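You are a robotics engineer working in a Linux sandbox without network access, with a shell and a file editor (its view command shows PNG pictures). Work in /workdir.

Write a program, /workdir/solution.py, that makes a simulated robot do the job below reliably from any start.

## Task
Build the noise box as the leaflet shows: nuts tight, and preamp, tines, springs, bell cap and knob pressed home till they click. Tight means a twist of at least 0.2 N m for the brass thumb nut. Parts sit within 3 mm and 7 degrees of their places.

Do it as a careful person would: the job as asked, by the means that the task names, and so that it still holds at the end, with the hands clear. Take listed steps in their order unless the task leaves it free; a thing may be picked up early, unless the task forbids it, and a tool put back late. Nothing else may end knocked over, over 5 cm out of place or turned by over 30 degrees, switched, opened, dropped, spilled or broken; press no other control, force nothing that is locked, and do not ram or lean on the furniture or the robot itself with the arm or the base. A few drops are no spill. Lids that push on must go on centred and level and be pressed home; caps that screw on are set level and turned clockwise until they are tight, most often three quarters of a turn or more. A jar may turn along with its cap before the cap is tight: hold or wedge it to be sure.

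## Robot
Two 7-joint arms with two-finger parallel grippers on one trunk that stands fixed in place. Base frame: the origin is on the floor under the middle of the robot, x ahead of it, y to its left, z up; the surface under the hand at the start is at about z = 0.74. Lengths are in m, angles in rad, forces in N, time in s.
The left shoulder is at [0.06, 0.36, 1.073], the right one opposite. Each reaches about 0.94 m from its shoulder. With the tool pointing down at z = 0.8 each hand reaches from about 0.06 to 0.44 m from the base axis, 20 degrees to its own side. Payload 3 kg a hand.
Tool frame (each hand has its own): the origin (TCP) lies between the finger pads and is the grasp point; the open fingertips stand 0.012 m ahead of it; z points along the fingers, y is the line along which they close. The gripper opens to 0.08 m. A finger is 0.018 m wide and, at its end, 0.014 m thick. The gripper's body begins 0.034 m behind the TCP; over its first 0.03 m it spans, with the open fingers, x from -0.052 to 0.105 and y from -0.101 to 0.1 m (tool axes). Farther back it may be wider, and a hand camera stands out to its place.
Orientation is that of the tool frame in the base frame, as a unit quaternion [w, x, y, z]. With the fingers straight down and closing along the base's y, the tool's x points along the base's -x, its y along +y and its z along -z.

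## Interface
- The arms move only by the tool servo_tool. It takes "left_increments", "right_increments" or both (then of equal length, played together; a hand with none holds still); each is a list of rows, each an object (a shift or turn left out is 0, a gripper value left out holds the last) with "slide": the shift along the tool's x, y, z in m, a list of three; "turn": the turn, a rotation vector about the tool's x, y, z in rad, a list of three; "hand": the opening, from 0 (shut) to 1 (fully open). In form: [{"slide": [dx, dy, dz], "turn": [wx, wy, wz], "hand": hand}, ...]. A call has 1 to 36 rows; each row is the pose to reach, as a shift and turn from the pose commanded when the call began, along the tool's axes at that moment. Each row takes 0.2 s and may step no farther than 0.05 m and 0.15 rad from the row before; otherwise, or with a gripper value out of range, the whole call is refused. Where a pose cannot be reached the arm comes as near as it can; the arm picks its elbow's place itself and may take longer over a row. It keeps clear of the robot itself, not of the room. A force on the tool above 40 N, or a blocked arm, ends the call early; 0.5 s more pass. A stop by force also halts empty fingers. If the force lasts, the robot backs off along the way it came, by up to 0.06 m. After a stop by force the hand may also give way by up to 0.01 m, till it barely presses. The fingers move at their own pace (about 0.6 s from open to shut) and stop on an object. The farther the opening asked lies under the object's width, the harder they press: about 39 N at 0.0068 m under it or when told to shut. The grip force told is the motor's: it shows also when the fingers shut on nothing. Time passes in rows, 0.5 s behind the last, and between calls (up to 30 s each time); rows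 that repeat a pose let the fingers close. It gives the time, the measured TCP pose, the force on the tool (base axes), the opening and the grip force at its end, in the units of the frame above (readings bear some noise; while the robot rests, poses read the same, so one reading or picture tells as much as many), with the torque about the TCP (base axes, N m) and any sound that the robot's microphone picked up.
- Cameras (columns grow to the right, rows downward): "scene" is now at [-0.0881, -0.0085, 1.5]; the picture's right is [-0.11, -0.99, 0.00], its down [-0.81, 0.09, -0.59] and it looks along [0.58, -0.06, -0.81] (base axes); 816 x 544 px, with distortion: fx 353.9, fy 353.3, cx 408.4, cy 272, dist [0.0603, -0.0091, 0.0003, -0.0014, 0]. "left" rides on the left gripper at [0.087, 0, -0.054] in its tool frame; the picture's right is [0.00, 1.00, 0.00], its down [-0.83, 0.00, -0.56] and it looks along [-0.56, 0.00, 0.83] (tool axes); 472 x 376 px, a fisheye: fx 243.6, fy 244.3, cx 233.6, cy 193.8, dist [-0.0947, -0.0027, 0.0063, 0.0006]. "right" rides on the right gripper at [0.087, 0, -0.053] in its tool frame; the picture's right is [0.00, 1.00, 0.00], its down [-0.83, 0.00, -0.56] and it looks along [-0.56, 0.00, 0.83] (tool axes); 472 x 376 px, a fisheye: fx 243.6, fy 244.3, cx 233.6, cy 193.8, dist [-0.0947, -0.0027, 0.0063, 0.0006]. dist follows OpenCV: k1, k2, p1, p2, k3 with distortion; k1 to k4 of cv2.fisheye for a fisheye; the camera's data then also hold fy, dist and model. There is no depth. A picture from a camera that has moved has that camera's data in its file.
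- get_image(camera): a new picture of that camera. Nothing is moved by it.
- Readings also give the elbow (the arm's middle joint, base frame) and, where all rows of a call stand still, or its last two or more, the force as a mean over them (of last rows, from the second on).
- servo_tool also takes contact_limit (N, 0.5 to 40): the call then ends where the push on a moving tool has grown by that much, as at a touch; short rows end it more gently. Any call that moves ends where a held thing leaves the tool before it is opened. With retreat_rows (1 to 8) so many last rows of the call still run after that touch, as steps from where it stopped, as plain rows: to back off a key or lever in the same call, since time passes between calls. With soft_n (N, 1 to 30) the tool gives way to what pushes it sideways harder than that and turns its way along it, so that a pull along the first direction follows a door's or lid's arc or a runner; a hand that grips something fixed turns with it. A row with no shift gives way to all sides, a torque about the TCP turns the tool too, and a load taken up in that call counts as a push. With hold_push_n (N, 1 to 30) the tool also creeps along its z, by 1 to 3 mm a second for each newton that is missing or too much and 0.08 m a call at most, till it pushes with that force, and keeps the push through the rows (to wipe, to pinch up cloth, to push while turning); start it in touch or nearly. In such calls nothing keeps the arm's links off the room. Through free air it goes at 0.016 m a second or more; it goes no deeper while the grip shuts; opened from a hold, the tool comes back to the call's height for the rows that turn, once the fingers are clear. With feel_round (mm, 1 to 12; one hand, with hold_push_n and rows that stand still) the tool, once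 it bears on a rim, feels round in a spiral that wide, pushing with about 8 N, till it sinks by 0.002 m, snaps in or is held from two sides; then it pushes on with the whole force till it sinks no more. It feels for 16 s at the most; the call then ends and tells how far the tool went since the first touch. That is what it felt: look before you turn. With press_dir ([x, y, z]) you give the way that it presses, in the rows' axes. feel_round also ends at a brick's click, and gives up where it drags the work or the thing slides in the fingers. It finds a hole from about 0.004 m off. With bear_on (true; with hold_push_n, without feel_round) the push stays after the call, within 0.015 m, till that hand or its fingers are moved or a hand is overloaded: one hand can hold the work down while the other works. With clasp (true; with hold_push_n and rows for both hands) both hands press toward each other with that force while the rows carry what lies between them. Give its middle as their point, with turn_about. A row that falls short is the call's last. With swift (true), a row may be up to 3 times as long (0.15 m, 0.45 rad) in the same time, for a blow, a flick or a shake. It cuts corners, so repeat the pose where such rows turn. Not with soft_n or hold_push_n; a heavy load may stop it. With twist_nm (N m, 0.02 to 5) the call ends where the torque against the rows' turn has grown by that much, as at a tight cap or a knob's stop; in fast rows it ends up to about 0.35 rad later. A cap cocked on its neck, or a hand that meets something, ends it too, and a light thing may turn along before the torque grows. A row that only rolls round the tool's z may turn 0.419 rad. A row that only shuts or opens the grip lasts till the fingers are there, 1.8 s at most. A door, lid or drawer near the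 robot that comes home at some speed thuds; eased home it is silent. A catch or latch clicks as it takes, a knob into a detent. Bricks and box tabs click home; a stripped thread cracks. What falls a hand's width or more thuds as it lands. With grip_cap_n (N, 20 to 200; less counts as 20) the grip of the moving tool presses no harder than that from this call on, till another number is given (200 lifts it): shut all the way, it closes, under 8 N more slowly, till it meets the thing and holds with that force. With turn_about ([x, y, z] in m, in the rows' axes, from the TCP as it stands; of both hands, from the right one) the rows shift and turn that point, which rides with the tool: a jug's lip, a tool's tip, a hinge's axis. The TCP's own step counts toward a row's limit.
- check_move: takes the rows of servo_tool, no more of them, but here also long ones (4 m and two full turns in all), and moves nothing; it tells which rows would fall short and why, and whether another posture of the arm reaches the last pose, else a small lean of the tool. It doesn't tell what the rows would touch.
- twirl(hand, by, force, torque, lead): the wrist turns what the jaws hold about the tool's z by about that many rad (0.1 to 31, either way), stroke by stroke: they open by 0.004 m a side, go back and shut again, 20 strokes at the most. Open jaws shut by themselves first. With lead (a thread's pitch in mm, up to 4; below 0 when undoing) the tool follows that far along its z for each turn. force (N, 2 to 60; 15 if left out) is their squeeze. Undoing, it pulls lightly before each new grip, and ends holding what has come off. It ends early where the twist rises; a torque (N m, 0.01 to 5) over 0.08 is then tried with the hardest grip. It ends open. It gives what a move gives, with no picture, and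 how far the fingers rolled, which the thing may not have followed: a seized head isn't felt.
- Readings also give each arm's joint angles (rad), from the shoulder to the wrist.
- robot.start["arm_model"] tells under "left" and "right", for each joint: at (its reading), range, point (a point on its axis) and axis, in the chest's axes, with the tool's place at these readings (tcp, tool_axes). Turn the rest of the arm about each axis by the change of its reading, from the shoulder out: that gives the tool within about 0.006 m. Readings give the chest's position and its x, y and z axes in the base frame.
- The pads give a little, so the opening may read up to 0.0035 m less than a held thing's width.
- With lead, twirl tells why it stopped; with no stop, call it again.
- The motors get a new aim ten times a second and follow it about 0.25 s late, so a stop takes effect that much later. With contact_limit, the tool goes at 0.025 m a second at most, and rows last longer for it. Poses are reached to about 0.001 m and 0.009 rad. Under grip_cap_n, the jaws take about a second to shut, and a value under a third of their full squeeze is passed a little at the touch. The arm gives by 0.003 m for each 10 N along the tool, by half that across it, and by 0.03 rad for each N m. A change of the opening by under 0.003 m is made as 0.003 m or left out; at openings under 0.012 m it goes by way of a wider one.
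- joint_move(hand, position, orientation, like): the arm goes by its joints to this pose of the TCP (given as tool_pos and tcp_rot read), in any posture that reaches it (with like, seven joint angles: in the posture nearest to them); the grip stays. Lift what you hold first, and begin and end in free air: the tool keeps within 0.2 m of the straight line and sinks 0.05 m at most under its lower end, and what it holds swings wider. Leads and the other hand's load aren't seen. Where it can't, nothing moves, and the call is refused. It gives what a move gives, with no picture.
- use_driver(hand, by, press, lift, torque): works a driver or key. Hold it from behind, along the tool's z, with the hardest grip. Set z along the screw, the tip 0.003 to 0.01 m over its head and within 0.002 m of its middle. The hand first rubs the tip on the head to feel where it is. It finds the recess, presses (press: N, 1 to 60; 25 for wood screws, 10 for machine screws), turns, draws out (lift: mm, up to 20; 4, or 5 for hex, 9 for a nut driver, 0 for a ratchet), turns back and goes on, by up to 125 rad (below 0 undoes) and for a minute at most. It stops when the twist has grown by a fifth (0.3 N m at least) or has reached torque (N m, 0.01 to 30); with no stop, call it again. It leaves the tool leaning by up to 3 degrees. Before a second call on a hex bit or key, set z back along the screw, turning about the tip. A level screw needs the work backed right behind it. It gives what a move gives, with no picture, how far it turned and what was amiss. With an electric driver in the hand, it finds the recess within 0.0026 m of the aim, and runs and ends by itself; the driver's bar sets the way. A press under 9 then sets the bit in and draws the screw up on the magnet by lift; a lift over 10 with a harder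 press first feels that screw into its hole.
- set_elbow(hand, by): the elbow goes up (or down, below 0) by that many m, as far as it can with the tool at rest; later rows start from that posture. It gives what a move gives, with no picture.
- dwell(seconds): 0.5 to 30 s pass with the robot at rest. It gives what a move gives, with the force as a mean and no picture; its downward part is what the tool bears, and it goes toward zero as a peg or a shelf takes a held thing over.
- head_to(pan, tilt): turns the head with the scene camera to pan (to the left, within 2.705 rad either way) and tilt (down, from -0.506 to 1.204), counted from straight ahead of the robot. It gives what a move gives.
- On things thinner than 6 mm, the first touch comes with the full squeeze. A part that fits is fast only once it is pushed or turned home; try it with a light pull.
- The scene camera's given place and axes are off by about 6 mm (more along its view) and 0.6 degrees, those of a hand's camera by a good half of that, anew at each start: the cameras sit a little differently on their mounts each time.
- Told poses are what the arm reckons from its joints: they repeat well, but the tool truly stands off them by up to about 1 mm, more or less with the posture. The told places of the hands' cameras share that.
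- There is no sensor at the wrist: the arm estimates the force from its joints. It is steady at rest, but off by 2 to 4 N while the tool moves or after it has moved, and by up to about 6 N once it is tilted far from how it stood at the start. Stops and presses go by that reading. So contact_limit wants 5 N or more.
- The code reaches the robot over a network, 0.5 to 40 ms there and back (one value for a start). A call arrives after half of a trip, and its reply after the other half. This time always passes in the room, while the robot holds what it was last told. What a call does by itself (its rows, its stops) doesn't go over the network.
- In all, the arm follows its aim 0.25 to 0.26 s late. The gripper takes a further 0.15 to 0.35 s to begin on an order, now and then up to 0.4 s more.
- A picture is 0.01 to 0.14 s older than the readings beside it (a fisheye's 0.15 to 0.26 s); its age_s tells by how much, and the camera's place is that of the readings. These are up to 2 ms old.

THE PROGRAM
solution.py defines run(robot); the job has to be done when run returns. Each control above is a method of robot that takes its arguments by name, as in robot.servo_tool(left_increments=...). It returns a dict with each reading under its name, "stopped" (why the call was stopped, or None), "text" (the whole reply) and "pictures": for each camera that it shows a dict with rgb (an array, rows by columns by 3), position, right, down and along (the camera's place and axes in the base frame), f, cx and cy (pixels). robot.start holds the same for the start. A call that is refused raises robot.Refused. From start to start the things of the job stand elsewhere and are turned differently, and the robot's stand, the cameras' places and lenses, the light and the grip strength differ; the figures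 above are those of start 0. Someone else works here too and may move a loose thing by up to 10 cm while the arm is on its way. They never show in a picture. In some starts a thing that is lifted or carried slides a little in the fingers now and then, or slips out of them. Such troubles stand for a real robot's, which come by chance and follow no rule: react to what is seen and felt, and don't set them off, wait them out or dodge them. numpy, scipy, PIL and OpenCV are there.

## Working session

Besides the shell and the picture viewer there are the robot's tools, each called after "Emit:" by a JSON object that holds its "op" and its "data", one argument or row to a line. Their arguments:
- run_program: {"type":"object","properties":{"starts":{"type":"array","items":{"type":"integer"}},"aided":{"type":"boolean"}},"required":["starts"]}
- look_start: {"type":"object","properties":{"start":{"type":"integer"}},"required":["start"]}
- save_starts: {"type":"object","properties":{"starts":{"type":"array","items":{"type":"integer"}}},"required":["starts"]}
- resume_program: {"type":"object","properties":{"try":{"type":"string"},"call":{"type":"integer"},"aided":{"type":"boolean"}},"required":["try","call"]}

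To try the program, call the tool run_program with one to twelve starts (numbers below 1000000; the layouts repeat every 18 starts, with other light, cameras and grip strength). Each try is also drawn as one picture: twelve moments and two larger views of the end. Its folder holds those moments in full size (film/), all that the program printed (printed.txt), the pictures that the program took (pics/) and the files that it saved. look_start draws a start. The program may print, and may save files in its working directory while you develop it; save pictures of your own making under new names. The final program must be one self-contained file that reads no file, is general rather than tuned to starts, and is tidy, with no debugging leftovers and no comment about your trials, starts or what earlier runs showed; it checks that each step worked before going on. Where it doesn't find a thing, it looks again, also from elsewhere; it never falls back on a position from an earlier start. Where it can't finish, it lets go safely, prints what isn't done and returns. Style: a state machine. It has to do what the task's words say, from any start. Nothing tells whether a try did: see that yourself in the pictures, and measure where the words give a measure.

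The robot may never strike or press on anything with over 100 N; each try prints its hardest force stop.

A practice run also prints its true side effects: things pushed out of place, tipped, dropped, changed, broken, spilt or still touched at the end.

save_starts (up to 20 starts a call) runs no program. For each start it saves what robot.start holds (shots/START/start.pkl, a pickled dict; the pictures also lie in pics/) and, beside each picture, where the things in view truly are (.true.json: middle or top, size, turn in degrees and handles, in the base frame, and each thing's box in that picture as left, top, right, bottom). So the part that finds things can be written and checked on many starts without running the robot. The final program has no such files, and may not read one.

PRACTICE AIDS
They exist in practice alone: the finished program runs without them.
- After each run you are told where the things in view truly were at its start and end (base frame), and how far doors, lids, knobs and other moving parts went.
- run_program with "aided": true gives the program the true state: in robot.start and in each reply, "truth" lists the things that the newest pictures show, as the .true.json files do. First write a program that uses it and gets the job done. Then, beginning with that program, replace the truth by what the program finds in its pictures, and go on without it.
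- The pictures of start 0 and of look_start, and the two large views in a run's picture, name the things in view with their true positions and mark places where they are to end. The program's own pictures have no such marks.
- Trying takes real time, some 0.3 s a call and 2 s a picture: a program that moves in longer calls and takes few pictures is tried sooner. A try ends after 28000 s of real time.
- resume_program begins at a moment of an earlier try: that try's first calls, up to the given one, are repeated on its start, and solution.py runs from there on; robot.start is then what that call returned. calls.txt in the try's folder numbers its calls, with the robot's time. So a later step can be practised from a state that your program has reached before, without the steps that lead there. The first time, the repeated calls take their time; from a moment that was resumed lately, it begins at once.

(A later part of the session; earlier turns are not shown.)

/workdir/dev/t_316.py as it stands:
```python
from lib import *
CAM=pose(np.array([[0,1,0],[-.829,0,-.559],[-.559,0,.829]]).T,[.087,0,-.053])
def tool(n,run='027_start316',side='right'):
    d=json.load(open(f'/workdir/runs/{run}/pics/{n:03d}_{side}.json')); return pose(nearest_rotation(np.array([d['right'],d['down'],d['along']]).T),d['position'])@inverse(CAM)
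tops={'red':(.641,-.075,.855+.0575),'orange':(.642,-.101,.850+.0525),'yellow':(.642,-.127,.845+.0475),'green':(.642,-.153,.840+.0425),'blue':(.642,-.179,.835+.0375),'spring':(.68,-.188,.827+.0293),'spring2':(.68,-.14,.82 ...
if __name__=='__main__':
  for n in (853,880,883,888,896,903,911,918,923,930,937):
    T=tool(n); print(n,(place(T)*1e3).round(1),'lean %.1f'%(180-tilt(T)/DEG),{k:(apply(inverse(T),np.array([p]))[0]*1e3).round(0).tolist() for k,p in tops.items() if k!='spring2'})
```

Emit:
{"op": "run_program", "data": {
  "starts": [329,316,330,331,332,333,334,335,336,337,338,339]
}}

```text
start 329: the program ran to its end; ended at 1309 s after 818 calls; force stops 0; side effects: none; picture: runs/030_start329/film.png
truly, at the start (base frame, m): teal microphone puck middle [0.253, 0.199, 0.752], turned 91.0 degrees; block battery middle [0.314, 0.241, 0.757], turned 67.0 degrees; soundboard middle [0.483, 0.266, 0.778], turned 67.0 degrees; copper bell middle [0.293, -0.467, 0.758], turned 130.0 degrees; green preamp block middle [0.27, -0.036, 0.757], turned -62.0 degrees; brass thumb nut middle [0.441, -0.281, 0.756], turned 72.0 degrees; brass thumb nut middle [0.25, -0.325, 0.747], turned 150.0 degrees; brass thumb nut middle [0.298, -0.379, 0.756], turned -5.0 degrees; brass thumb nut middle [0.265, -0.117, 0.749], turned 23.0 degrees; coil spring middle [0.294, -0.196, 0.759], turned 17.0 degrees; coil spring middle [0.465, -0.333, 0.778], turned -89.0 degrees; coil spring middle [0.465, -0.391, 0.778], turned -89.0 degrees; red tine middle [0.547, -0.38, 0.809], turned -95.0 degrees; orange tine middle [0.547, -0.26, 0.804], turned -92.0 degrees; yellow tine middle [0.547, -0.46, 0.799], turned -89.0 degrees; green tine middle [0.547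, -0.3, 0.794], turned -94.0 degrees
truly, at the end (base frame, m): soundboard middle [0.479, -0.09, 0.81], turned -90.0 degrees; copper bell middle [0.441, -0.048, 0.813], turned 166.0 degrees; brass thumb nut middle [0.426, 0.013, 0.802], turned 128.0 degrees; brass thumb nut middle [0.532, 0.014, 0.802], turned -156.0 degrees; brass thumb nut middle [0.534, -0.192, 0.802], turned -1.0 degrees; brass thumb nut middle [0.428, -0.193, 0.802], turned -35.0 degrees; coil spring middle [0.527, -0.138, 0.827], turned -70.0 degrees; coil spring middle [0.527, -0.09, 0.827], turned -49.0 degrees; coil spring middle [0.527, -0.042, 0.827], turned -32.0 degrees; red tine middle [0.489, -0.025, 0.855], turned -17.0 degrees; orange tine middle [0.489, -0.051, 0.85], turned -36.0 degrees; yellow tine middle [0.489, -0.077, 0.845], turned -85.0 degrees; green tine middle [0.489, -0.103, 0.84], turned -17.0 degrees; blue tine middle [0.489, -0.129, 0.835], turned -72.0 degrees; purple tine middle [0.489, -0.155, 0.83], turned -31.0 degrees; white bell cap middle [0.441, -0.048, 0.832], turned 68.0 degrees
The noise box is built.

start 316: the program ran to its end; ended at 1509 s after 921 calls; force stops 0; side effects: none; picture: runs/030_start316/film.png
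truly, at the start (base frame, m): teal microphone puck middle [0.437, -0.221, 0.761], turned -41.0 degrees; block battery middle [0.418, -0.105, 0.756], turned -28.0 degrees; soundboard middle [0.679, 0.206, 0.778], turned 67.0 degrees; copper bell middle [0.418, -0.407, 0.756], turned 122.0 degrees; green preamp block middle [0.409, 0.151, 0.755], turned 104.0 degrees; brass thumb nut middle [0.493, -0.053, 0.756], turned -91.0 degrees; brass thumb nut middle [0.408, -0.161, 0.747], turned -96.0 degrees; brass thumb nut middle [0.431, -0.03, 0.756], turned 174.0 degrees; brass thumb nut middle [0.414, -0.293, 0.749], turned -55.0 degrees; coil spring middle [0.789, -0.074, 0.749], turned -38.0 degrees; coil spring middle [0.615, -0.383, 0.778], turned -89.0 degrees; coil spring middle [0.615, -0.441, 0.778], turned -89.0 degrees; red tine middle [0.697, -0.43, 0.809], turned -95.0 degrees; orange tine middle [0.697, -0.31, 0.804], turned -92.0 degrees; yellow tine middle [0.697, -0.51, 0.799], turned -89.0 degrees; green tine middle [0.697, -0.35, 0.794], turned -94.0 degrees
truly, at the end (base frame, m): soundboard middle [0.631, -0.142, 0.81], turned -89.0 degrees; copper bell middle [0.591, -0.101, 0.813], turned -73.0 degrees; brass thumb nut middle [0.575, -0.039, 0.802], turned -78.0 degrees; brass thumb nut middle [0.681, -0.038, 0.802], turned -65.0 degrees; brass thumb nut middle [0.685, -0.244, 0.802], turned 87.0 degrees; brass thumb nut middle [0.579, -0.245, 0.802], turned -29.0 degrees; coil spring middle [0.68, -0.189, 0.827], turned 174.0 degrees; coil spring middle [0.677, -0.093, 0.827], turned -49.0 degrees; coil spring middle [0.679, -0.141, 0.827], turned -37.0 degrees; red tine middle [0.639, -0.077, 0.855], turned -88.0 degrees; orange tine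 middle [0.64, -0.102, 0.851], turned -25.0 degrees; yellow tine middle [0.64, -0.129, 0.845], turned -84.0 degrees; green tine middle [0.641, -0.155, 0.84], turned -37.0 degrees; blue tine middle [0.641, -0.181, 0.835], turned -90.0 degrees; purple tine middle [0.642, -0.207, 0.83], turned 10.0 degrees; white bell cap middle [0.592, -0.101, 0.832], turned 172.0 degrees
spring, pick: stopped in row 4 (right hand): the held thing left the tool; the commanded pose is now the measured one
spring, recover: it slipped out of the fingers
The noise box is built.

start 330: the program ran to its end; ended at 1450 s after 895 calls; force stops 0; side effects: none; picture: runs/030_start330/film.png
truly, at the start (base frame, m): teal microphone puck middle [0.349, 0.128, 0.761], turned 127.0 degrees; block battery middle [0.314, 0.015, 0.754], turned 80.0 degrees; soundboard middle [0.6, 0.229, 0.777], turned 14.0 degrees; copper bell middle [0.426, -0.427, 0.758], turned -109.0 degrees; green preamp block middle [0.358, 0.225, 0.758], turned -17.0 degrees; brass thumb nut middle [0.712, 0.028, 0.747], turned 128.0 degrees; brass thumb nut middle [0.495, -0.284, 0.756], turned 137.0 degrees; brass thumb nut middle [0.327, -0.089, 0.756], turned 104.0 degrees; brass thumb nut middle [0.354, -0.316, 0.756], turned 45.0 degrees; coil spring middle [0.659, -0.033, 0.755], turned 37.0 degrees; coil spring middle [0.515, -0.333, 0.778], turned -89.0 degrees; coil spring middle [0.515, -0.391, 0.778], turned -89.0 degrees; red tine middle [0.597, -0.38, 0.809], turned -95.0 degrees; orange tine middle [0.597, -0.26, 0.804], turned -92.0 degrees; yellow tine middle [0.597, -0.46, 0.799], turned -89.0 degrees; green tine middle [0.597, -0.3, 0.794], turned -94.0 degrees
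truly, at the end (base frame, m): soundboard middle [0.53, -0.089, 0.81], turned -88.0 degrees; copper bell middle [0.49, -0.048, 0.813], turned 108.0 degrees; brass thumb nut middle [0.474, 0.013, 0.802], turned 172.0 degrees; brass thumb nut middle [0.479, -0.193, 0.802], turned 162.0 degrees; brass thumb nut middle [0.58, 0.016, 0.802], turned 128.0 degrees; brass thumb nut middle [0.585, -0.19, 0.802], turned 66.0 degrees; coil spring middle [0.577, -0.039, 0.827], turned -157.0 degrees; coil spring middle [0.578, -0.087, 0.827], turned -47.0 degrees; coil spring middle [0.579, -0.135, 0.827], turned -35.0 degrees; red tine middle [0.538, -0.023, 0.855], turned -88.0 degrees; orange tine middle [0.539, -0.049, 0.85], turned -35.0 degrees; yellow tine middle [0.54, -0.075, 0.845], turned -83.0 degrees; green tine middle [0.54, -0.101, 0.84], turned -36.0 degrees; blue tine middle [0.541, -0.127, 0.836], turned -70.0 degrees; purple tine middle [0.542, -0.153, 0.83], turned -30.0 degrees; white bell cap middle [0.491, -0.048, 0.832], turned -104.0 degrees
thumb nut, pick: the fingers missed it
thumb nut, locate: it is not where it was
The noise box is built.

start 331: the program ran to its end; ended at 1384 s after 870 calls; force stops 0; side effects: none; picture: runs/030_start331/film.png
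truly, at the start (base frame, m): teal microphone puck middle [0.355, 0.261, 0.752], turned -28.0 degrees; block battery middle [0.395, 0.032, 0.757], turned 16.0 degrees; soundboard middle [0.625, 0.252, 0.778], turned -152.0 degrees; copper bell middle [0.471, -0.51, 0.754], turned 51.0 degrees; green preamp block middle [0.433, 0.291, 0.758], turned 8.0 degrees; brass thumb nut middle [0.363, 0.159, 0.749], turned -121.0 degrees; brass thumb nut middle [0.35, -0.036, 0.747], turned 12.0 degrees; brass thumb nut middle [0.416, -0.035, 0.756], turned 51.0 degrees; brass thumb nut middle [0.378, 0.099, 0.756], turned -34.0 degrees; coil spring middle [0.69, -0.504, 0.749], turned -79.0 degrees; coil spring middle [0.565, -0.333, 0.778], turned -89.0 degrees; coil spring middle [0.565, -0.391, 0.778], turned -89.0 degrees; red tine middle [0.647, -0.38, 0.809], turned -95.0 degrees; orange tine middle [0.647, -0.26, 0.804], turned -92.0 degrees; yellow tine middle [0.647, -0.46, 0.799], turned -89.0 degrees; green tine middle [0.647, -0.3, 0.794], turned -94.0 degrees
truly, at the end (base frame, m): soundboard middle [0.58, -0.09, 0.81], turned -89.0 degrees; copper bell middle [0.541, -0.049, 0.813], turned 124.0 degrees; brass thumb nut middle [0.529, -0.195, 0.802], turned 88.0 degrees; brass thumb nut middle [0.631, 0.013, 0.802], turned 55.0 degrees; brass thumb nut middle [0.525, 0.011, 0.802], turned 11.0 degrees; brass thumb nut middle [0.635, -0.193, 0.802], turned -103.0 degrees; coil spring middle [0.627, -0.041, 0.827], turned 31.0 degrees; coil spring middle [0.628, -0.089, 0.827], turned -47.0 degrees; coil spring middle [0.629, -0.137, 0.827], turned -46.0 degrees; red tine middle [0.589, -0.025, 0.855], turned -88.0 degrees; orange tine middle [0.589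, -0.051, 0.851], turned -20.0 degrees; yellow tine middle [0.59, -0.077, 0.845], turned -83.0 degrees; green tine middle [0.59, -0.103, 0.84], turned -16.0 degrees; blue tine middle [0.591, -0.129, 0.835], turned -82.0 degrees; purple tine middle [0.591, -0.155, 0.83], turned -50.0 degrees; white bell cap middle [0.541, -0.049, 0.832], turned 153.0 degrees
The noise box is built.

start 332: the program ran to its end; ended at 1430 s after 861 calls; force stops 0; side effects: none; picture: runs/030_start332/film.png
truly, at the start (base frame, m): teal microphone puck middle [0.361, -0.22, 0.757], turned 171.0 degrees; block battery middle [0.412, 0.3, 0.757], turned -145.0 degrees; soundboard middle [0.6, 0.178, 0.778], turned -91.0 degrees; copper bell middle [0.408, -0.294, 0.758], turned 96.0 degrees; green preamp block middle [0.394, 0.156, 0.758], turned 16.0 degrees; brass thumb nut middle [0.39, -0.131, 0.756], turned 92.0 degrees; brass thumb nut middle [0.349, -0.035, 0.747], turned 158.0 degrees; brass thumb nut middle [0.704, -0.181, 0.749], turned 42.0 degrees; brass thumb nut middle [0.353, 0.082, 0.747], turned -99.0 degrees; coil spring middle [0.758, -0.15, 0.749], turned 159.0 degrees; coil spring middle [0.565, -0.333, 0.778], turned -89.0 degrees; coil spring middle [0.565, -0.391, 0.778], turned -89.0 degrees; red tine middle [0.647, -0.38, 0.809], turned -95.0 degrees; orange tine middle [0.647, -0.26, 0.804], turned -92.0 degrees; yellow tine middle [0.647, -0.46, 0.799], turned -89.0 degrees; green tine middle [0.647, -0.3, 0.794], turned -94.0 degrees
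truly, at the end (base frame, m): soundboard middle [0.577, -0.089, 0.81], turned -89.0 degrees; copper bell middle [0.539, -0.049, 0.813], turned -87.0 degrees; brass thumb nut middle [0.632, -0.192, 0.802], turned 32.0 degrees; brass thumb nut middle [0.629, 0.014, 0.802], turned -159.0 degrees; brass thumb nut middle [0.523, 0.012, 0.802], turned 73.0 degrees; brass thumb nut middle [0.526, -0.194, 0.802], turned 20.0 degrees; coil spring middle [0.624, -0.04, 0.827], turned 18.0 degrees; coil spring middle [0.625, -0.088, 0.827], turned -38.0 degrees; coil spring middle [0.627, -0.136, 0.827], turned -55.0 degrees; red tine middle [0.586, -0.024, 0.856], turned 13.0 degrees; orange tine middle [0.586, -0.05, 0.85], turned -106.0 degrees; yellow tine middle [0.587, -0.076, 0.845], turned -7.0 degrees; green tine middle [0.588, -0.102, 0.84], turned -105.0 degrees; blue tine middle [0.588, -0.128, 0.835], turned -80.0 degrees; purple tine middle [0.589, -0.154, 0.83], turned -81.0 degrees; white bell cap middle [0.538, -0.048, 0.832], turned 59.0 degrees
battery, carry: stopped (right hand): the held thing left the tool; the commanded pose is now the measured one
battery, recover: it slipped out of the fingers
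spring, set_down: it found no way there; nothing moved
The noise box is built.

start 333: the program ran to its end; ended at 1559 s after 978 calls; force stops 0; side effects: none; picture: runs/030_start333/film.png
truly, at the start (base frame, m): teal microphone puck middle [0.501, 0.286, 0.761], turned -164.0 degrees; block battery middle [0.518, 0.223, 0.757], turned 98.0 degrees; soundboard middle [0.682, 0.251, 0.778], turned 155.0 degrees; copper bell middle [0.417, -0.005, 0.756], turned 145.0 degrees; green preamp block middle [0.412, 0.265, 0.755], turned -124.0 degrees; brass thumb nut middle [0.408, 0.214, 0.747], turned -2.0 degrees; brass thumb nut middle [0.437, 0.127, 0.756], turned -38.0 degrees; brass thumb nut middle [0.407, 0.055, 0.747], turned -89.0 degrees; brass thumb nut middle [0.411, -0.224, 0.752], turned -93.0 degrees; coil spring middle [0.778, -0.501, 0.75], turned 74.0 degrees; coil spring middle [0.615, -0.333, 0.778], turned -89.0 degrees; coil spring middle [0.615, -0.391, 0.778], turned -89.0 degrees; red tine middle [0.697, -0.38, 0.809], turned -95.0 degrees; orange tine middle [0.697, -0.26, 0.804], turned -92.0 degrees; yellow tine middle [0.697, -0.46, 0.799], turned -89.0 degrees; green tine middle [0.697, -0.3, 0.794], turned -94.0 degrees
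truly, at the end (base frame, m): soundboard middle [0.635, -0.096, 0.81], turned -92.0 degrees; copper bell middle [0.599, -0.052, 0.813], turned -87.0 degrees; brass thumb nut middle [0.684, -0.201, 0.802], turned -139.0 degrees; brass thumb nut middle [0.588, 0.01, 0.802], turned -79.0 degrees; brass thumb nut middle [0.694, 0.005, 0.802], turned -165.0 degrees; brass thumb nut middle [0.578, -0.196, 0.802], turned 29.0 degrees; coil spring middle [0.685, -0.05, 0.827], turned -150.0 degrees; coil spring middle [0.681, -0.146, 0.827], turned -62.0 degrees; coil spring middle [0.683, -0.098, 0.827], turned -31.0 degrees; red tine middle [0.648, -0.031, 0.856], turned -92.0 degrees; orange tine middle [0.647, -0.057, 0.851], turned -38.0 degrees; yellow tine middle [0.646, -0.083, 0.845], turned -87.0 degrees; green tine middle [0.645, -0.109, 0.841], turned -41.0 degrees; blue tine middle [0.644, -0.135, 0.835], turned -86.0 degrees; purple tine middle [0.643, -0.161, 0.83], turned -34.0 degrees; white bell cap middle [0.599, -0.052, 0.832], turned 155.0 degrees
battery, locate: it found no way there; nothing moved
soundboard, insert: it does not go in
The noise box is built.

start 334: the program ran to its end; ended at 1439 s after 913 calls; force stops 0; side effects: none; picture: runs/030_start334/film.png
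truly, at the start (base frame, m): teal microphone puck middle [0.437, -0.221, 0.761], turned -41.0 degrees; block battery middle [0.418, -0.105, 0.756], turned -28.0 degrees; soundboard middle [0.679, 0.206, 0.778], turned 67.0 degrees; copper bell middle [0.418, -0.407, 0.756], turned 122.0 degrees; green preamp block middle [0.409, 0.151, 0.755], turned 104.0 degrees; brass thumb nut middle [0.493, -0.053, 0.756], turned -91.0 degrees; brass thumb nut middle [0.408, -0.161, 0.747], turned -96.0 degrees; brass thumb nut middle [0.431, -0.03, 0.756], turned 174.0 degrees; brass thumb nut middle [0.414, -0.293, 0.749], turned -55.0 degrees; coil spring middle [0.789, -0.074, 0.749], turned -38.0 degrees; coil spring middle [0.615, -0.383, 0.778], turned -89.0 degrees; coil spring middle [0.615, -0.441, 0.778], turned -89.0 degrees; red tine middle [0.697, -0.43, 0.809], turned -95.0 degrees; orange tine middle [0.697, -0.31, 0.804], turned -92.0 degrees; yellow tine middle [0.697, -0.51, 0.799], turned -89.0 degrees; green tine middle [0.697, -0.35, 0.794], turned -94.0 degrees
truly, at the end (base frame, m): soundboard middle [0.63, -0.14, 0.81], turned -90.0 degrees; copper bell middle [0.591, -0.098, 0.813], turned -92.0 degrees; brass thumb nut middle [0.577, -0.037, 0.802], turned -78.0 degrees; brass thumb nut middle [0.683, -0.036, 0.802], turned -62.0 degrees; brass thumb nut middle [0.685, -0.242, 0.802], turned 89.0 degrees; brass thumb nut middle [0.579, -0.243, 0.802], turned -30.0 degrees; coil spring middle [0.678, -0.091, 0.827], turned -158.0 degrees; coil spring middle [0.678, -0.139, 0.827], turned -49.0 degrees; coil spring middle [0.678, -0.187, 0.827], turned -39.0 degrees; red tine middle [0.64, -0.074, 0.856], turned -89.0 degrees; orange tine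 middle [0.64, -0.1, 0.85], turned -36.0 degrees; yellow tine middle [0.64, -0.126, 0.846], turned -78.0 degrees; green tine middle [0.64, -0.152, 0.84], turned -37.0 degrees; blue tine middle [0.64, -0.178, 0.835], turned -90.0 degrees; purple tine middle [0.641, -0.204, 0.83], turned -16.0 degrees; white bell cap middle [0.592, -0.098, 0.832], turned 171.0 degrees
The noise box is built.

start 335: the program ran to its end; ended at 1458 s after 924 calls; force stops 1, the hardest at 40 N; side effects: none; picture: runs/030_start335/film.png
truly, at the start (base frame, m): teal microphone puck middle [0.459, 0.204, 0.756], turned 153.0 degrees; block battery middle [0.54, 0.176, 0.757], turned 164.0 degrees; soundboard middle [0.732, 0.223, 0.778], turned 93.0 degrees; copper bell middle [0.586, -0.499, 0.756], turned -147.0 degrees; green preamp block middle [0.521, 0.297, 0.758], turned -9.0 degrees; brass thumb nut middle [0.496, -0.018, 0.756], turned 24.0 degrees; brass thumb nut middle [0.824, -0.19, 0.747], turned 98.0 degrees; brass thumb nut middle [0.456, 0.083, 0.747], turned -36.0 degrees; brass thumb nut middle [0.467, -0.315, 0.751], turned 120.0 degrees; coil spring middle [0.482, -0.462, 0.758], turned 57.0 degrees; coil spring middle [0.665, -0.333, 0.778], turned -89.0 degrees; coil spring middle [0.665, -0.391, 0.778], turned -89.0 degrees; red tine middle [0.747, -0.38, 0.809], turned -95.0 degrees; orange tine middle [0.747, -0.26, 0.804], turned -92.0 degrees; yellow tine middle [0.747, -0.46, 0.799], turned -89.0 degrees; green tine middle [0.747, -0.3, 0.794], turned -94.0 degrees
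truly, at the end (base frame, m): soundboard middle [0.681, -0.091, 0.81], turned -89.0 degrees; copper bell middle [0.641, -0.049, 0.813], turned -66.0 degrees; brass thumb nut middle [0.736, -0.193, 0.802], turned 31.0 degrees; brass thumb nut middle [0.626, 0.011, 0.802], turned 13.0 degrees; brass thumb nut middle [0.732, 0.013, 0.802], turned -120.0 degrees; brass thumb nut middle [0.63, -0.195, 0.802], turned 169.0 degrees; coil spring middle [0.73, -0.137, 0.827], turned 129.0 degrees; coil spring middle [0.728, -0.041, 0.827], turned -41.0 degrees; coil spring middle [0.729, -0.089, 0.827], turned -38.0 degrees; red tine middle [0.689, -0.025, 0.855], turned -88.0 degrees; orange tine middle [0.69, -0.051, 0.85], turned -35.0 degrees; yellow tine middle [0.691, -0.077, 0.845], turned -83.0 degrees; green tine middle [0.691, -0.103, 0.841], turned -16.0 degrees; blue tine middle [0.692, -0.129, 0.836], turned 2.0 degrees; purple tine middle [0.693, -0.155, 0.83], turned -30.0 degrees; white bell cap middle [0.642, -0.05, 0.832], turned -145.0 degrees
The noise box is built.

start 336: the program ran to its end; ended at 1495 s after 954 calls; force stops 0; side effects: none; picture: runs/030_start336/film.png
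truly, at the start (base frame, m): teal microphone puck middle [0.476, 0.092, 0.761], turned -102.0 degrees; block battery middle [0.326, 0.156, 0.757], turned -133.0 degrees; soundboard middle [0.601, 0.172, 0.777], turned -92.0 degrees; copper bell middle [0.348, -0.222, 0.758], turned -30.0 degrees; green preamp block middle [0.316, 0.071, 0.756], turned -26.0 degrees; brass thumb nut middle [0.473, 0.232, 0.756], turned 30.0 degrees; brass thumb nut middle [0.3, -0.347, 0.747], turned -173.0 degrees; brass thumb nut middle [0.329, -0.003, 0.756], turned -28.0 degrees; brass thumb nut middle [0.316, -0.474, 0.75], turned -72.0 degrees; coil spring middle [0.375, -0.424, 0.759], turned -143.0 degrees; coil spring middle [0.515, -0.383, 0.778], turned -89.0 degrees; coil spring middle [0.515, -0.441, 0.778], turned -89.0 degrees; red tine middle [0.597, -0.43, 0.809], turned -95.0 degrees; orange tine middle [0.597, -0.31, 0.804], turned -92.0 degrees; yellow tine middle [0.597, -0.51, 0.799], turned -89.0 degrees; green tine middle [0.597, -0.35, 0.794], turned -94.0 degrees
truly, at the end (base frame, m): soundboard middle [0.53, -0.142, 0.81], turned -89.0 degrees; copper bell middle [0.491, -0.101, 0.813], turned -4.0 degrees; brass thumb nut middle [0.475, -0.039, 0.802], turned 4.0 degrees; brass thumb nut middle [0.581, -0.037, 0.802], turned -124.0 degrees; brass thumb nut middle [0.478, -0.245, 0.802], turned -50.0 degrees; brass thumb nut middle [0.584, -0.243, 0.802], turned -11.0 degrees; coil spring middle [0.579, -0.189, 0.827], turned -69.0 degrees; coil spring middle [0.577, -0.093, 0.827], turned -38.0 degrees; coil spring middle [0.578, -0.141, 0.827], turned -39.0 degrees; red tine middle [0.539, -0.077, 0.855], turned -25.0 degrees; orange tine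 middle [0.54, -0.103, 0.85], turned -25.0 degrees; yellow tine middle [0.54, -0.129, 0.845], turned -73.0 degrees; green tine middle [0.541, -0.154, 0.841], turned -27.0 degrees; blue tine middle [0.541, -0.181, 0.835], turned -80.0 degrees; purple tine middle [0.542, -0.206, 0.831], turned -35.0 degrees; white bell cap middle [0.492, -0.1, 0.832], turned 23.0 degrees
battery, pick: stopped in row 4 (right hand): the held thing left the tool; the commanded pose is now the measured one
battery, recover: it slipped out of the fingers
thumb nut, pick: it has moved
thumb nut, locate: it is not where it was
spring, set_down: it found no way there; nothing moved
The noise box is built.

start 337: the program ran to its end; ended at 1409 s after 927 calls; force stops 0; side effects: none; picture: runs/030_start337/film.png
truly, at the start (base frame, m): teal microphone puck middle [0.435, 0.076, 0.761], turned -122.0 degrees; block battery middle [0.539, 0.201, 0.757], turned -29.0 degrees; soundboard middle [0.65, 0.128, 0.778], turned -91.0 degrees; copper bell middle [0.41, -0.387, 0.754], turned -114.0 degrees; green preamp block middle [0.539, 0.086, 0.758], turned -45.0 degrees; brass thumb nut middle [0.442, -0.226, 0.756], turned 31.0 degrees; brass thumb nut middle [0.436, 0.013, 0.756], turned -76.0 degrees; brass thumb nut middle [0.449, 0.132, 0.756], turned -104.0 degrees; brass thumb nut middle [0.398, -0.294, 0.747], turned 29.0 degrees; coil spring middle [0.614, -0.513, 0.759], turned 172.0 degrees; coil spring middle [0.615, -0.383, 0.778], turned -89.0 degrees; coil spring middle [0.615, -0.441, 0.778], turned -89.0 degrees; red tine middle [0.697, -0.43, 0.809], turned -95.0 degrees; orange tine middle [0.697, -0.31, 0.804], turned -92.0 degrees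; yellow tine middle [0.697, -0.51, 0.799], turned -89.0 degrees; green tine middle [0.697, -0.35, 0.794], turned -94.0 degrees
truly, at the end (base frame, m): soundboard middle [0.632, -0.139, 0.81], turned -88.0 degrees; copper bell middle [0.592, -0.099, 0.813], turned 57.0 degrees; brass thumb nut middle [0.689, -0.24, 0.802], turned 34.0 degrees; brass thumb nut middle [0.583, -0.244, 0.802], turned -121.0 degrees; brass thumb nut middle [0.575, -0.038, 0.802], turned -136.0 degrees; brass thumb nut middle [0.681, -0.034, 0.802], turned 65.0 degrees; coil spring middle [0.681, -0.185, 0.827], turned -84.0 degrees; coil spring middle [0.678, -0.089, 0.827], turned -36.0 degrees; coil spring middle [0.679, -0.137, 0.827], turned -36.0 degrees; red tine middle [0.639, -0.073, 0.856], turned -35.0 degrees; orange tine middle [0.64, -0.099, 0.851], turned -34.0 degrees; yellow tine middle [0.641, -0.126, 0.845], turned -83.0 degrees; green tine middle [0.642, -0.151, 0.84], turned -14.0 degrees; blue tine middle [0.643, -0.178, 0.835], turned -89.0 degrees; purple tine middle [0.644, -0.203, 0.83], turned -14.0 degrees; white bell cap middle [0.592, -0.099, 0.832], turned 104.0 degrees
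The noise box is built.

start 338: the program ran to its end; ended at 1554 s after 994 calls; force stops 0; side effects: none; picture: runs/030_start338/film.png
truly, at the start (base frame, m): teal microphone puck middle [0.396, 0.302, 0.761], turned -81.0 degrees; block battery middle [0.332, 0.01, 0.757], turned -174.0 degrees; soundboard middle [0.545, 0.247, 0.778], turned 107.0 degrees; copper bell middle [0.344, -0.369, 0.758], turned 47.0 degrees; green preamp block middle [0.394, 0.245, 0.758], turned -172.0 degrees; brass thumb nut middle [0.379, 0.153, 0.756], turned 119.0 degrees; brass thumb nut middle [0.677, -0.204, 0.747], turned -121.0 degrees; brass thumb nut middle [0.453, -0.356, 0.756], turned 176.0 degrees; brass thumb nut middle [0.72, -0.361, 0.747], turned -63.0 degrees; coil spring middle [0.678, -0.48, 0.749], turned -76.0 degrees; coil spring middle [0.515, -0.333, 0.778], turned -89.0 degrees; coil spring middle [0.515, -0.391, 0.778], turned -89.0 degrees; red tine middle [0.597, -0.38, 0.809], turned -95.0 degrees; orange tine middle [0.597, -0.26, 0.804], turned -92.0 degrees; yellow tine middle [0.597, -0.46, 0.799], turned -89.0 degrees; green tine middle [0.597, -0.3, 0.794], turned -94.0 degrees
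truly, at the end (base frame, m): soundboard middle [0.531, -0.09, 0.81], turned -88.0 degrees; copper bell middle [0.491, -0.049, 0.813], turned 98.0 degrees; brass thumb nut middle [0.581, 0.015, 0.802], turned 93.0 degrees; brass thumb nut middle [0.587, -0.191, 0.802], turned -179.0 degrees; brass thumb nut middle [0.481, -0.194, 0.802], turned 165.0 degrees; brass thumb nut middle [0.476, 0.012, 0.802], turned -119.0 degrees; coil spring middle [0.578, -0.041, 0.827], turned 78.0 degrees; coil spring middle [0.579, -0.089, 0.827], turned -46.0 degrees; coil spring middle [0.58, -0.137, 0.827], turned -35.0 degrees; red tine middle [0.539, -0.025, 0.856], turned -86.0 degrees; orange tine middle [0.54, -0.051, 0.85], turned -34.0 degrees; yellow tine middle [0.541, -0.077, 0.845], turned -83.0 degrees; green tine middle [0.541, -0.103, 0.841], turned -15.0 degrees; blue tine middle [0.542, -0.129, 0.835], turned -81.0 degrees; purple tine middle [0.543, -0.155, 0.83], turned -83.0 degrees; white bell cap middle [0.492, -0.049, 0.832], turned 111.0 degrees
battery, carry: stopped (left hand): the held thing left the tool; the commanded pose is now the measured one
battery, recover: it slipped out of the fingers
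battery, carry: stopped in row 1 (right hand): the held thing left the tool; the commanded pose is now the measured one
battery, recover: it slipped out of the fingers
purple tine, pick: stopped in row 4 (right hand): the held thing left the tool; the commanded pose is now the measured one
purple tine, recover: it slipped out of the fingers
bell, insert: it does not go in
The noise box is built.

start 339: the program ran to its end; ended at 1619 s after 1069 calls; force stops 0; side effects: none; picture: runs/030_start339/film.png
truly, at the start (base frame, m): teal microphone puck middle [0.302, -0.278, 0.761], turned 72.0 degrees; block battery middle [0.426, 0.112, 0.757], turned -174.0 degrees; soundboard middle [0.485, 0.223, 0.777], turned -179.0 degrees; copper bell middle [0.492, -0.502, 0.758], turned -63.0 degrees; green preamp block middle [0.282, -0.199, 0.758], turned -137.0 degrees; brass thumb nut middle [0.263, -0.017, 0.749], turned 80.0 degrees; brass thumb nut middle [0.396, -0.419, 0.756], turned -59.0 degrees; brass thumb nut middle [0.29, -0.337, 0.756], turned -148.0 degrees; brass thumb nut middle [0.287, 0.109, 0.756], turned -76.0 degrees; coil spring middle [0.349, -0.447, 0.759], turned 120.0 degrees; coil spring middle [0.465, -0.383, 0.778], turned -89.0 degrees; coil spring middle [0.465, -0.441, 0.778], turned -89.0 degrees; red tine middle [0.547, -0.43, 0.809], turned -95.0 degrees; orange tine middle [0.547, -0.31, 0.804], turned -92.0 degrees; yellow tine middle [0.547, -0.51, 0.799], turned -89.0 degrees; green tine middle [0.547, -0.35, 0.794], turned -94.0 degrees
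truly, at the end (base frame, m): soundboard middle [0.48, -0.142, 0.81], turned -88.0 degrees; copper bell middle [0.44, -0.102, 0.813], turned -71.0 degrees; brass thumb nut middle [0.528, -0.036, 0.802], turned 165.0 degrees; brass thumb nut middle [0.423, -0.041, 0.802], turned -17.0 degrees; brass thumb nut middle [0.537, -0.242, 0.802], turned -138.0 degrees; brass thumb nut middle [0.431, -0.247, 0.802], turned -160.0 degrees; coil spring middle [0.53, -0.188, 0.827], turned -153.0 degrees; coil spring middle [0.526, -0.092, 0.827], turned -39.0 degrees; coil spring middle [0.528, -0.14, 0.827], turned -35.0 degrees; red tine middle [0.487, -0.077, 0.855], turned -86.0 degrees; orange tine middle [0.488, -0.103, 0.85], turned -24.0 degrees; yellow tine middle [0.489, -0.129, 0.845], turned 7.0 degrees; green tine middle [0.49, -0.155, 0.84], turned -25.0 degrees; blue tine middle [0.491, -0.181, 0.835], turned -119.0 degrees; purple tine middle [0.492, -0.207, 0.83], turned -13.0 degrees; white bell cap middle [0.44, -0.102, 0.832], turned -37.0 degrees
blue tine, carry: stopped (right hand): the held thing left the tool; the commanded pose is now the measured one
blue tine, recover: it slipped out of the fingers
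blue tine, insert: it does not go in
blue tine, insert: it does not go in
knob, carry: stopped (right hand): the held thing left the tool; the commanded pose is now the measured one
knob, recover: it slipped out of the fingers
knob, set_down: it found no way there; nothing moved
knob, set_down: it found no way there; nothing moved
knob, set_down: it found no way there; nothing moved
The noise box is built.
```

```bash
cd /workdir; export OMP_NUM_THREADS=1 OPENBLAS_NUM_THREADS=1; cat dev/t_check.py; cat dev/t_check2.py; python dev/t_check.py 030 "{329:(.479,-.09),316:(.631,-.142),330:(.53,-.089),331:(.58,-.09),332:(.577,-.089),333:(.635,-.096),334:(.63,-.14),335:(.681,-.091),336:(.53,-.142),337:(.632,-.139),338:(.531,-.09),339:(.48,-.142)}"
```

```text
from t_316 import *
# per try: the last picture into the open case with its three parts, and the last look at the finished box
def vw(f):
    d=json.load(open(f[:-3]+'json')); d['rgb']=cv2.imread(f)[...,::-1]; return View(d,Mount()),d['rgb']
def top(v,rgb,c,z,f=1.6):
    y,x=np.meshgrid(np.arange(130,-130,-1/f)*MM,np.arange(85,-85,-1/f)*MM); P=np.dstack([c[0]+x,c[1]+y,0*x+z]); px=v.project(P).astype(np.float32)
    return cv2.remap(np.ascontiguousarray(rgb),px,None,cv2.INTER_CUBIC)
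run=sys.argv[1]; C=eval(sys.argv[2]); ims=[]; ends=[]
for s,c in C.items():
    F=sorted((f for f in glob.glob(f'/workdir/runs/{run}_start{s}/pics/*.png') if 'scene' not in f),key=lambda f:int(os.path.basename(f).split('_')[0])); best=(0,None)
    for f in F[24:90]:
        v,rgb=vw(f); im=top(v,rgb,c,.778); bal=(im*v.mount.gain).astype(np.float32)
        a=[likeness(bal[y0:y1,x0:x1],p).mean() for p,(y0,y1,x0,x1) in (('green',(105,165,95,135)),('teal',(100,150,185,230)),('yellow',(100,128,270,335)))]
        m=np.prod(a)**(1/3)
        if m>best[0]: best=(m,im,os.path.basename(f))
    im=best[1].copy(); cv2.putText(im,f'{s} {best[2][:-4]}',(4,16),0,.55,(255,255,0),2); ims.append(im)
    e=cv2.imread(f'/workdir/runs/{run}_start{s}/film.png')[600:,:640,::-1]
    L=sorted(glob.glob(f'/workdir/runs/{run}_start{s}/film/*.png'))[-1]; e=cv2.imread(L)[...,::-1]
    v,rgb=vw(F[-1]); e=big(rgb[40:290,70:400][::-1,::-1],1.26).copy(); cv2.putText(e,str(s),(4,16),0,.55,(255,255,0),2); ends.append(e)
tile(ims,4,'a.png'); tile(ends,4,'b.png')
from t_316 import *
def vw(f):
    d=json.load(open(f[:-3]+'json')); d['rgb']=cv2.imread(f)[...,::-1]; return View(d,Mount()),d['rgb']
def top(v,rgb,c,z,f=1.6):
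    y,x=np.meshgrid(np.arange(130,-130,-1/f)*MM,np.arange(85,-85,-1/f)*MM); P=np.dstack([c[0]+x,c[1]+y,0*x+z]); px=v.project(P).astype(np.float32)
    return cv2.remap(np.ascontiguousarray(rgb),px,None,cv2.INTER_CUBIC)
C={318:(0.527,-0.14,183),319:(0.63,-0.141,189),321:(0.479,-0.141,203),323:(0.629,-0.09,184),327:(0.580,-0.141,214)}
ims=[]
for s,c in C.items():
    F=sorted((f for f in glob.glob(f'/workdir/runs/028_start{s}/pics/*.png') if 'scene' not in f),key=lambda f:int(os.path.basename(f).split('_')[0]))
    F=[f for f in F if int(os.path.basename(f).split('_')[0])>c[2]][:4]
    for f in F:
        v,rgb=vw(f); im=top(v,rgb,c,.778).copy(); cv2.putText(im,f'{s} {os.path.basename(f)[:-4]}',(4,16),0,.55,(255,255,0),2); ims.append(im)
tile(ims,4,'a.png')
```

View /workdir/tmp/a.png

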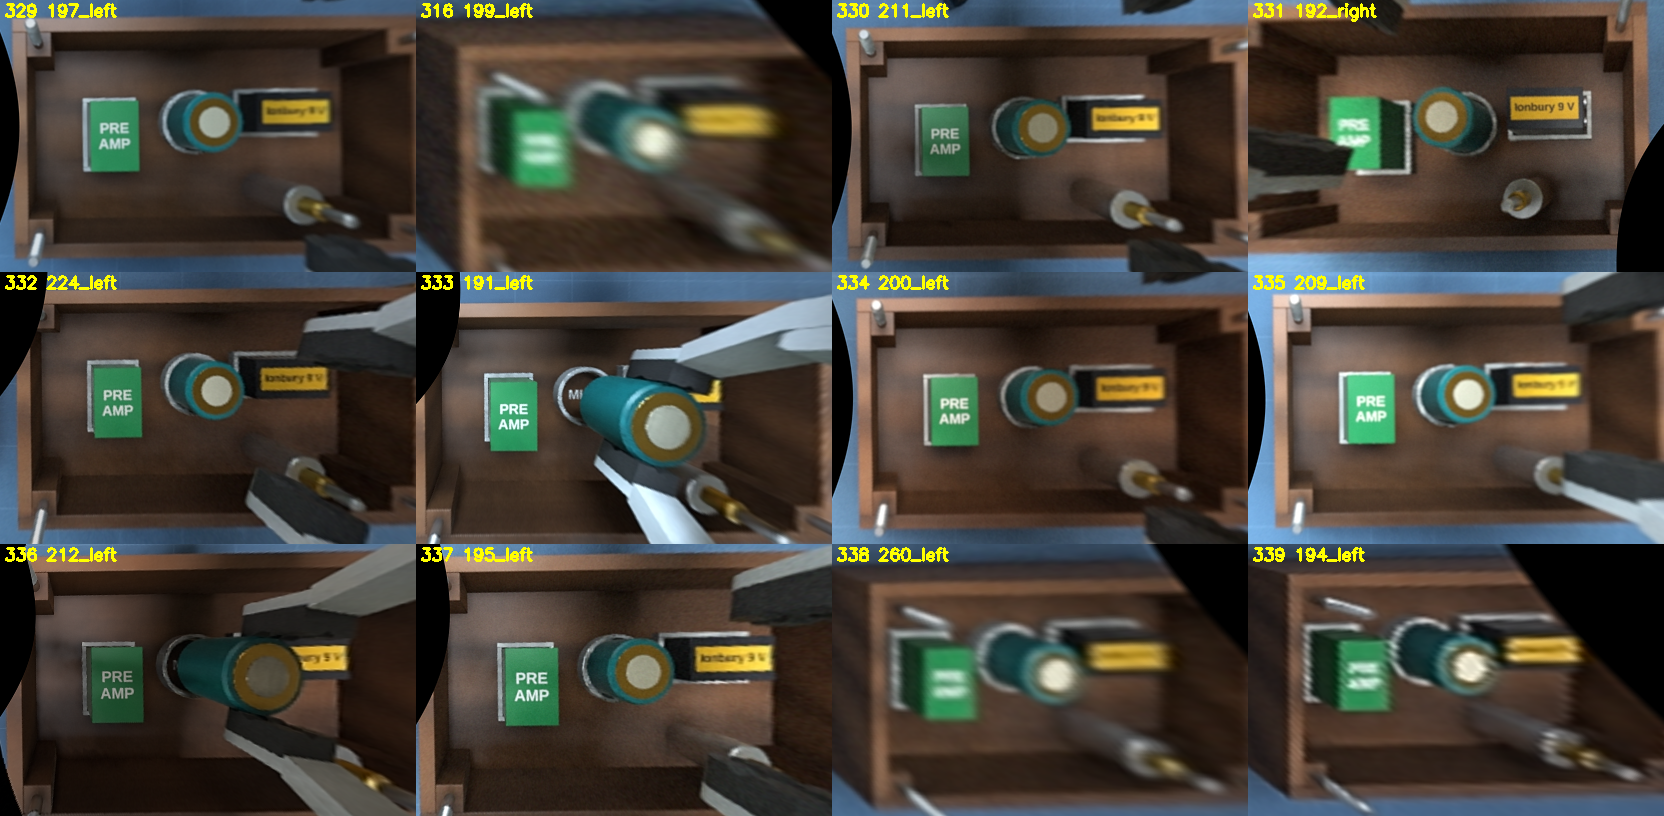

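View /workdir/tmp/b.png

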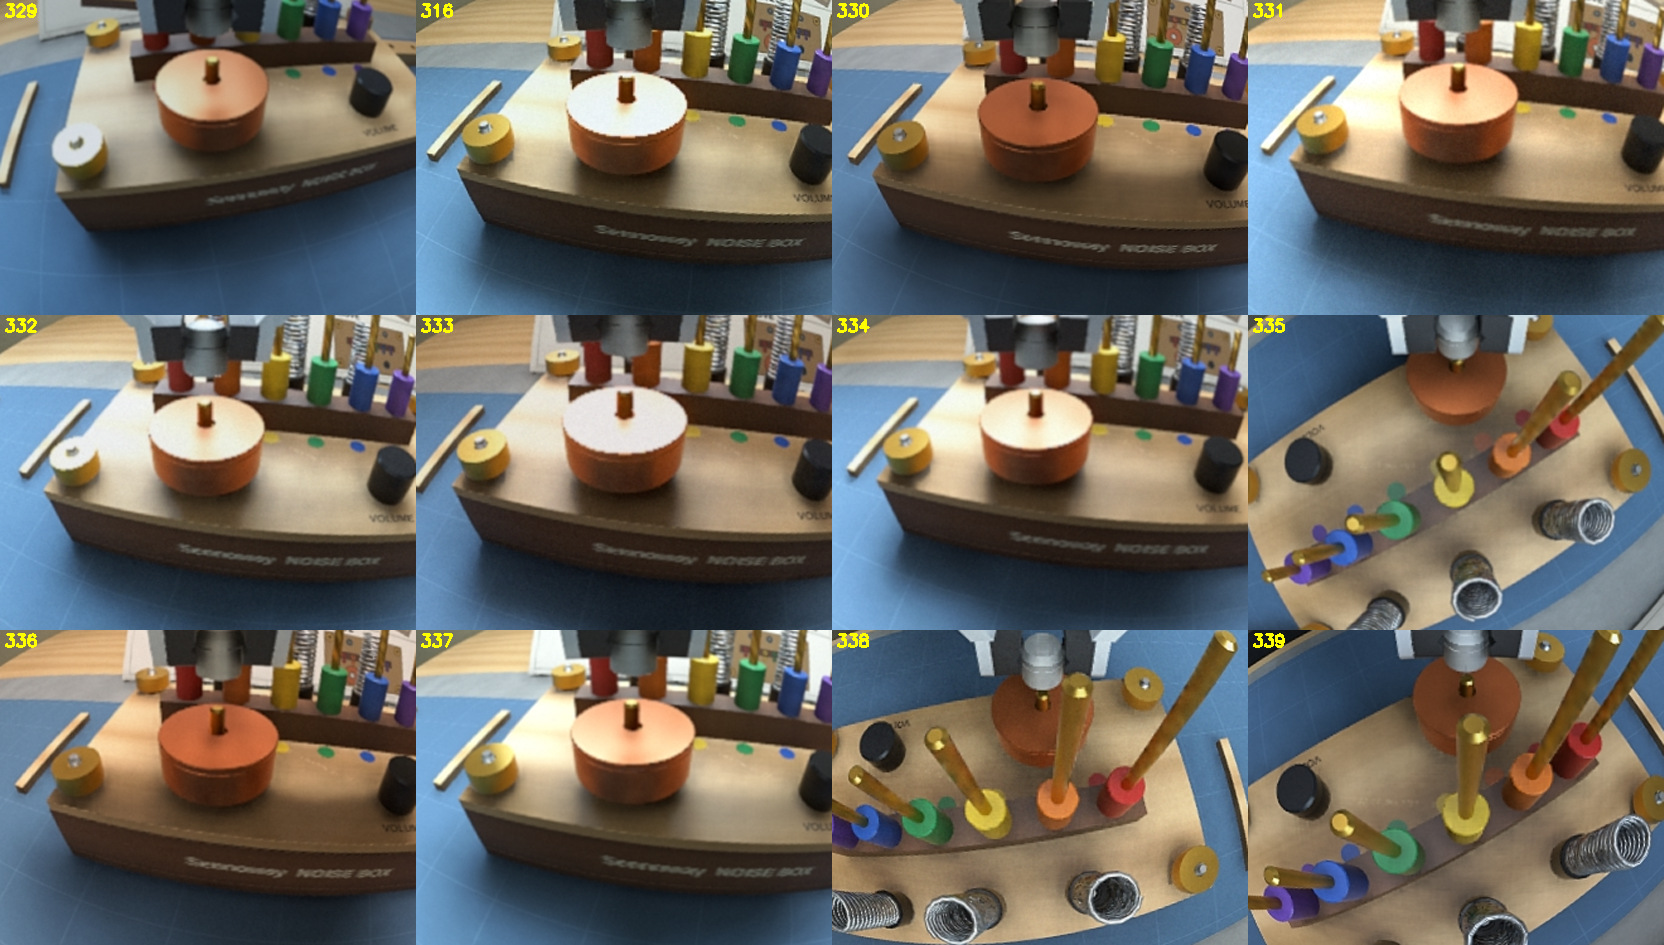

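```bash
cd /workdir; export OMP_NUM_THREADS=1 OPENBLAS_NUM_THREADS=1; sed -e 's/^C={.*/C={333:(.635,-.096,191),336:(.53,-.142,212)}/' -e 's/028_/030_/' dev/t_check2.py > dev/t_check3.py; python dev/t_check3.py; head -c 600 runs/030_start335/calls.txt; echo; grep -n -i "stop\|force" runs/030_start335/calls.txt | head -20; ls runs/030_start335
```

```text
1 1.8 s joint_move
2 4.3 s joint_move
3 5.4 s dwell
4 5.4 s get_image
5 8.6 s joint_move
6 9.6 s dwell
7 9.6 s get_image
8 12.1 s joint_move
9 13.2 s dwell
10 13.2 s get_image
11 16.6 s joint_move
12 17.6 s dwell
13 17.6 s get_image
14 19.6 s joint_move
15 20.6 s dwell
16 20.6 s get_image
17 22.4 s joint_move
18 23.4 s dwell
19 23.5 s get_image
20 25.3 s joint_move
21 26.3 s dwell
22 26.3 s get_image
23 27.2 s servo_tool
24 29.1 s joint_move
25 30.1 s dwell
26 30.1 s get_image
27 33.5 s joint_move
28 34.4 s servo_tool
29 35.5 s dwell
30 35.5 s get_image
31 37.4 s joint_move
32 38.4 s dwell
33 
calls.txt
film
film.png
pics
printed.txt
solution.py
```

View /workdir/tmp/a.png

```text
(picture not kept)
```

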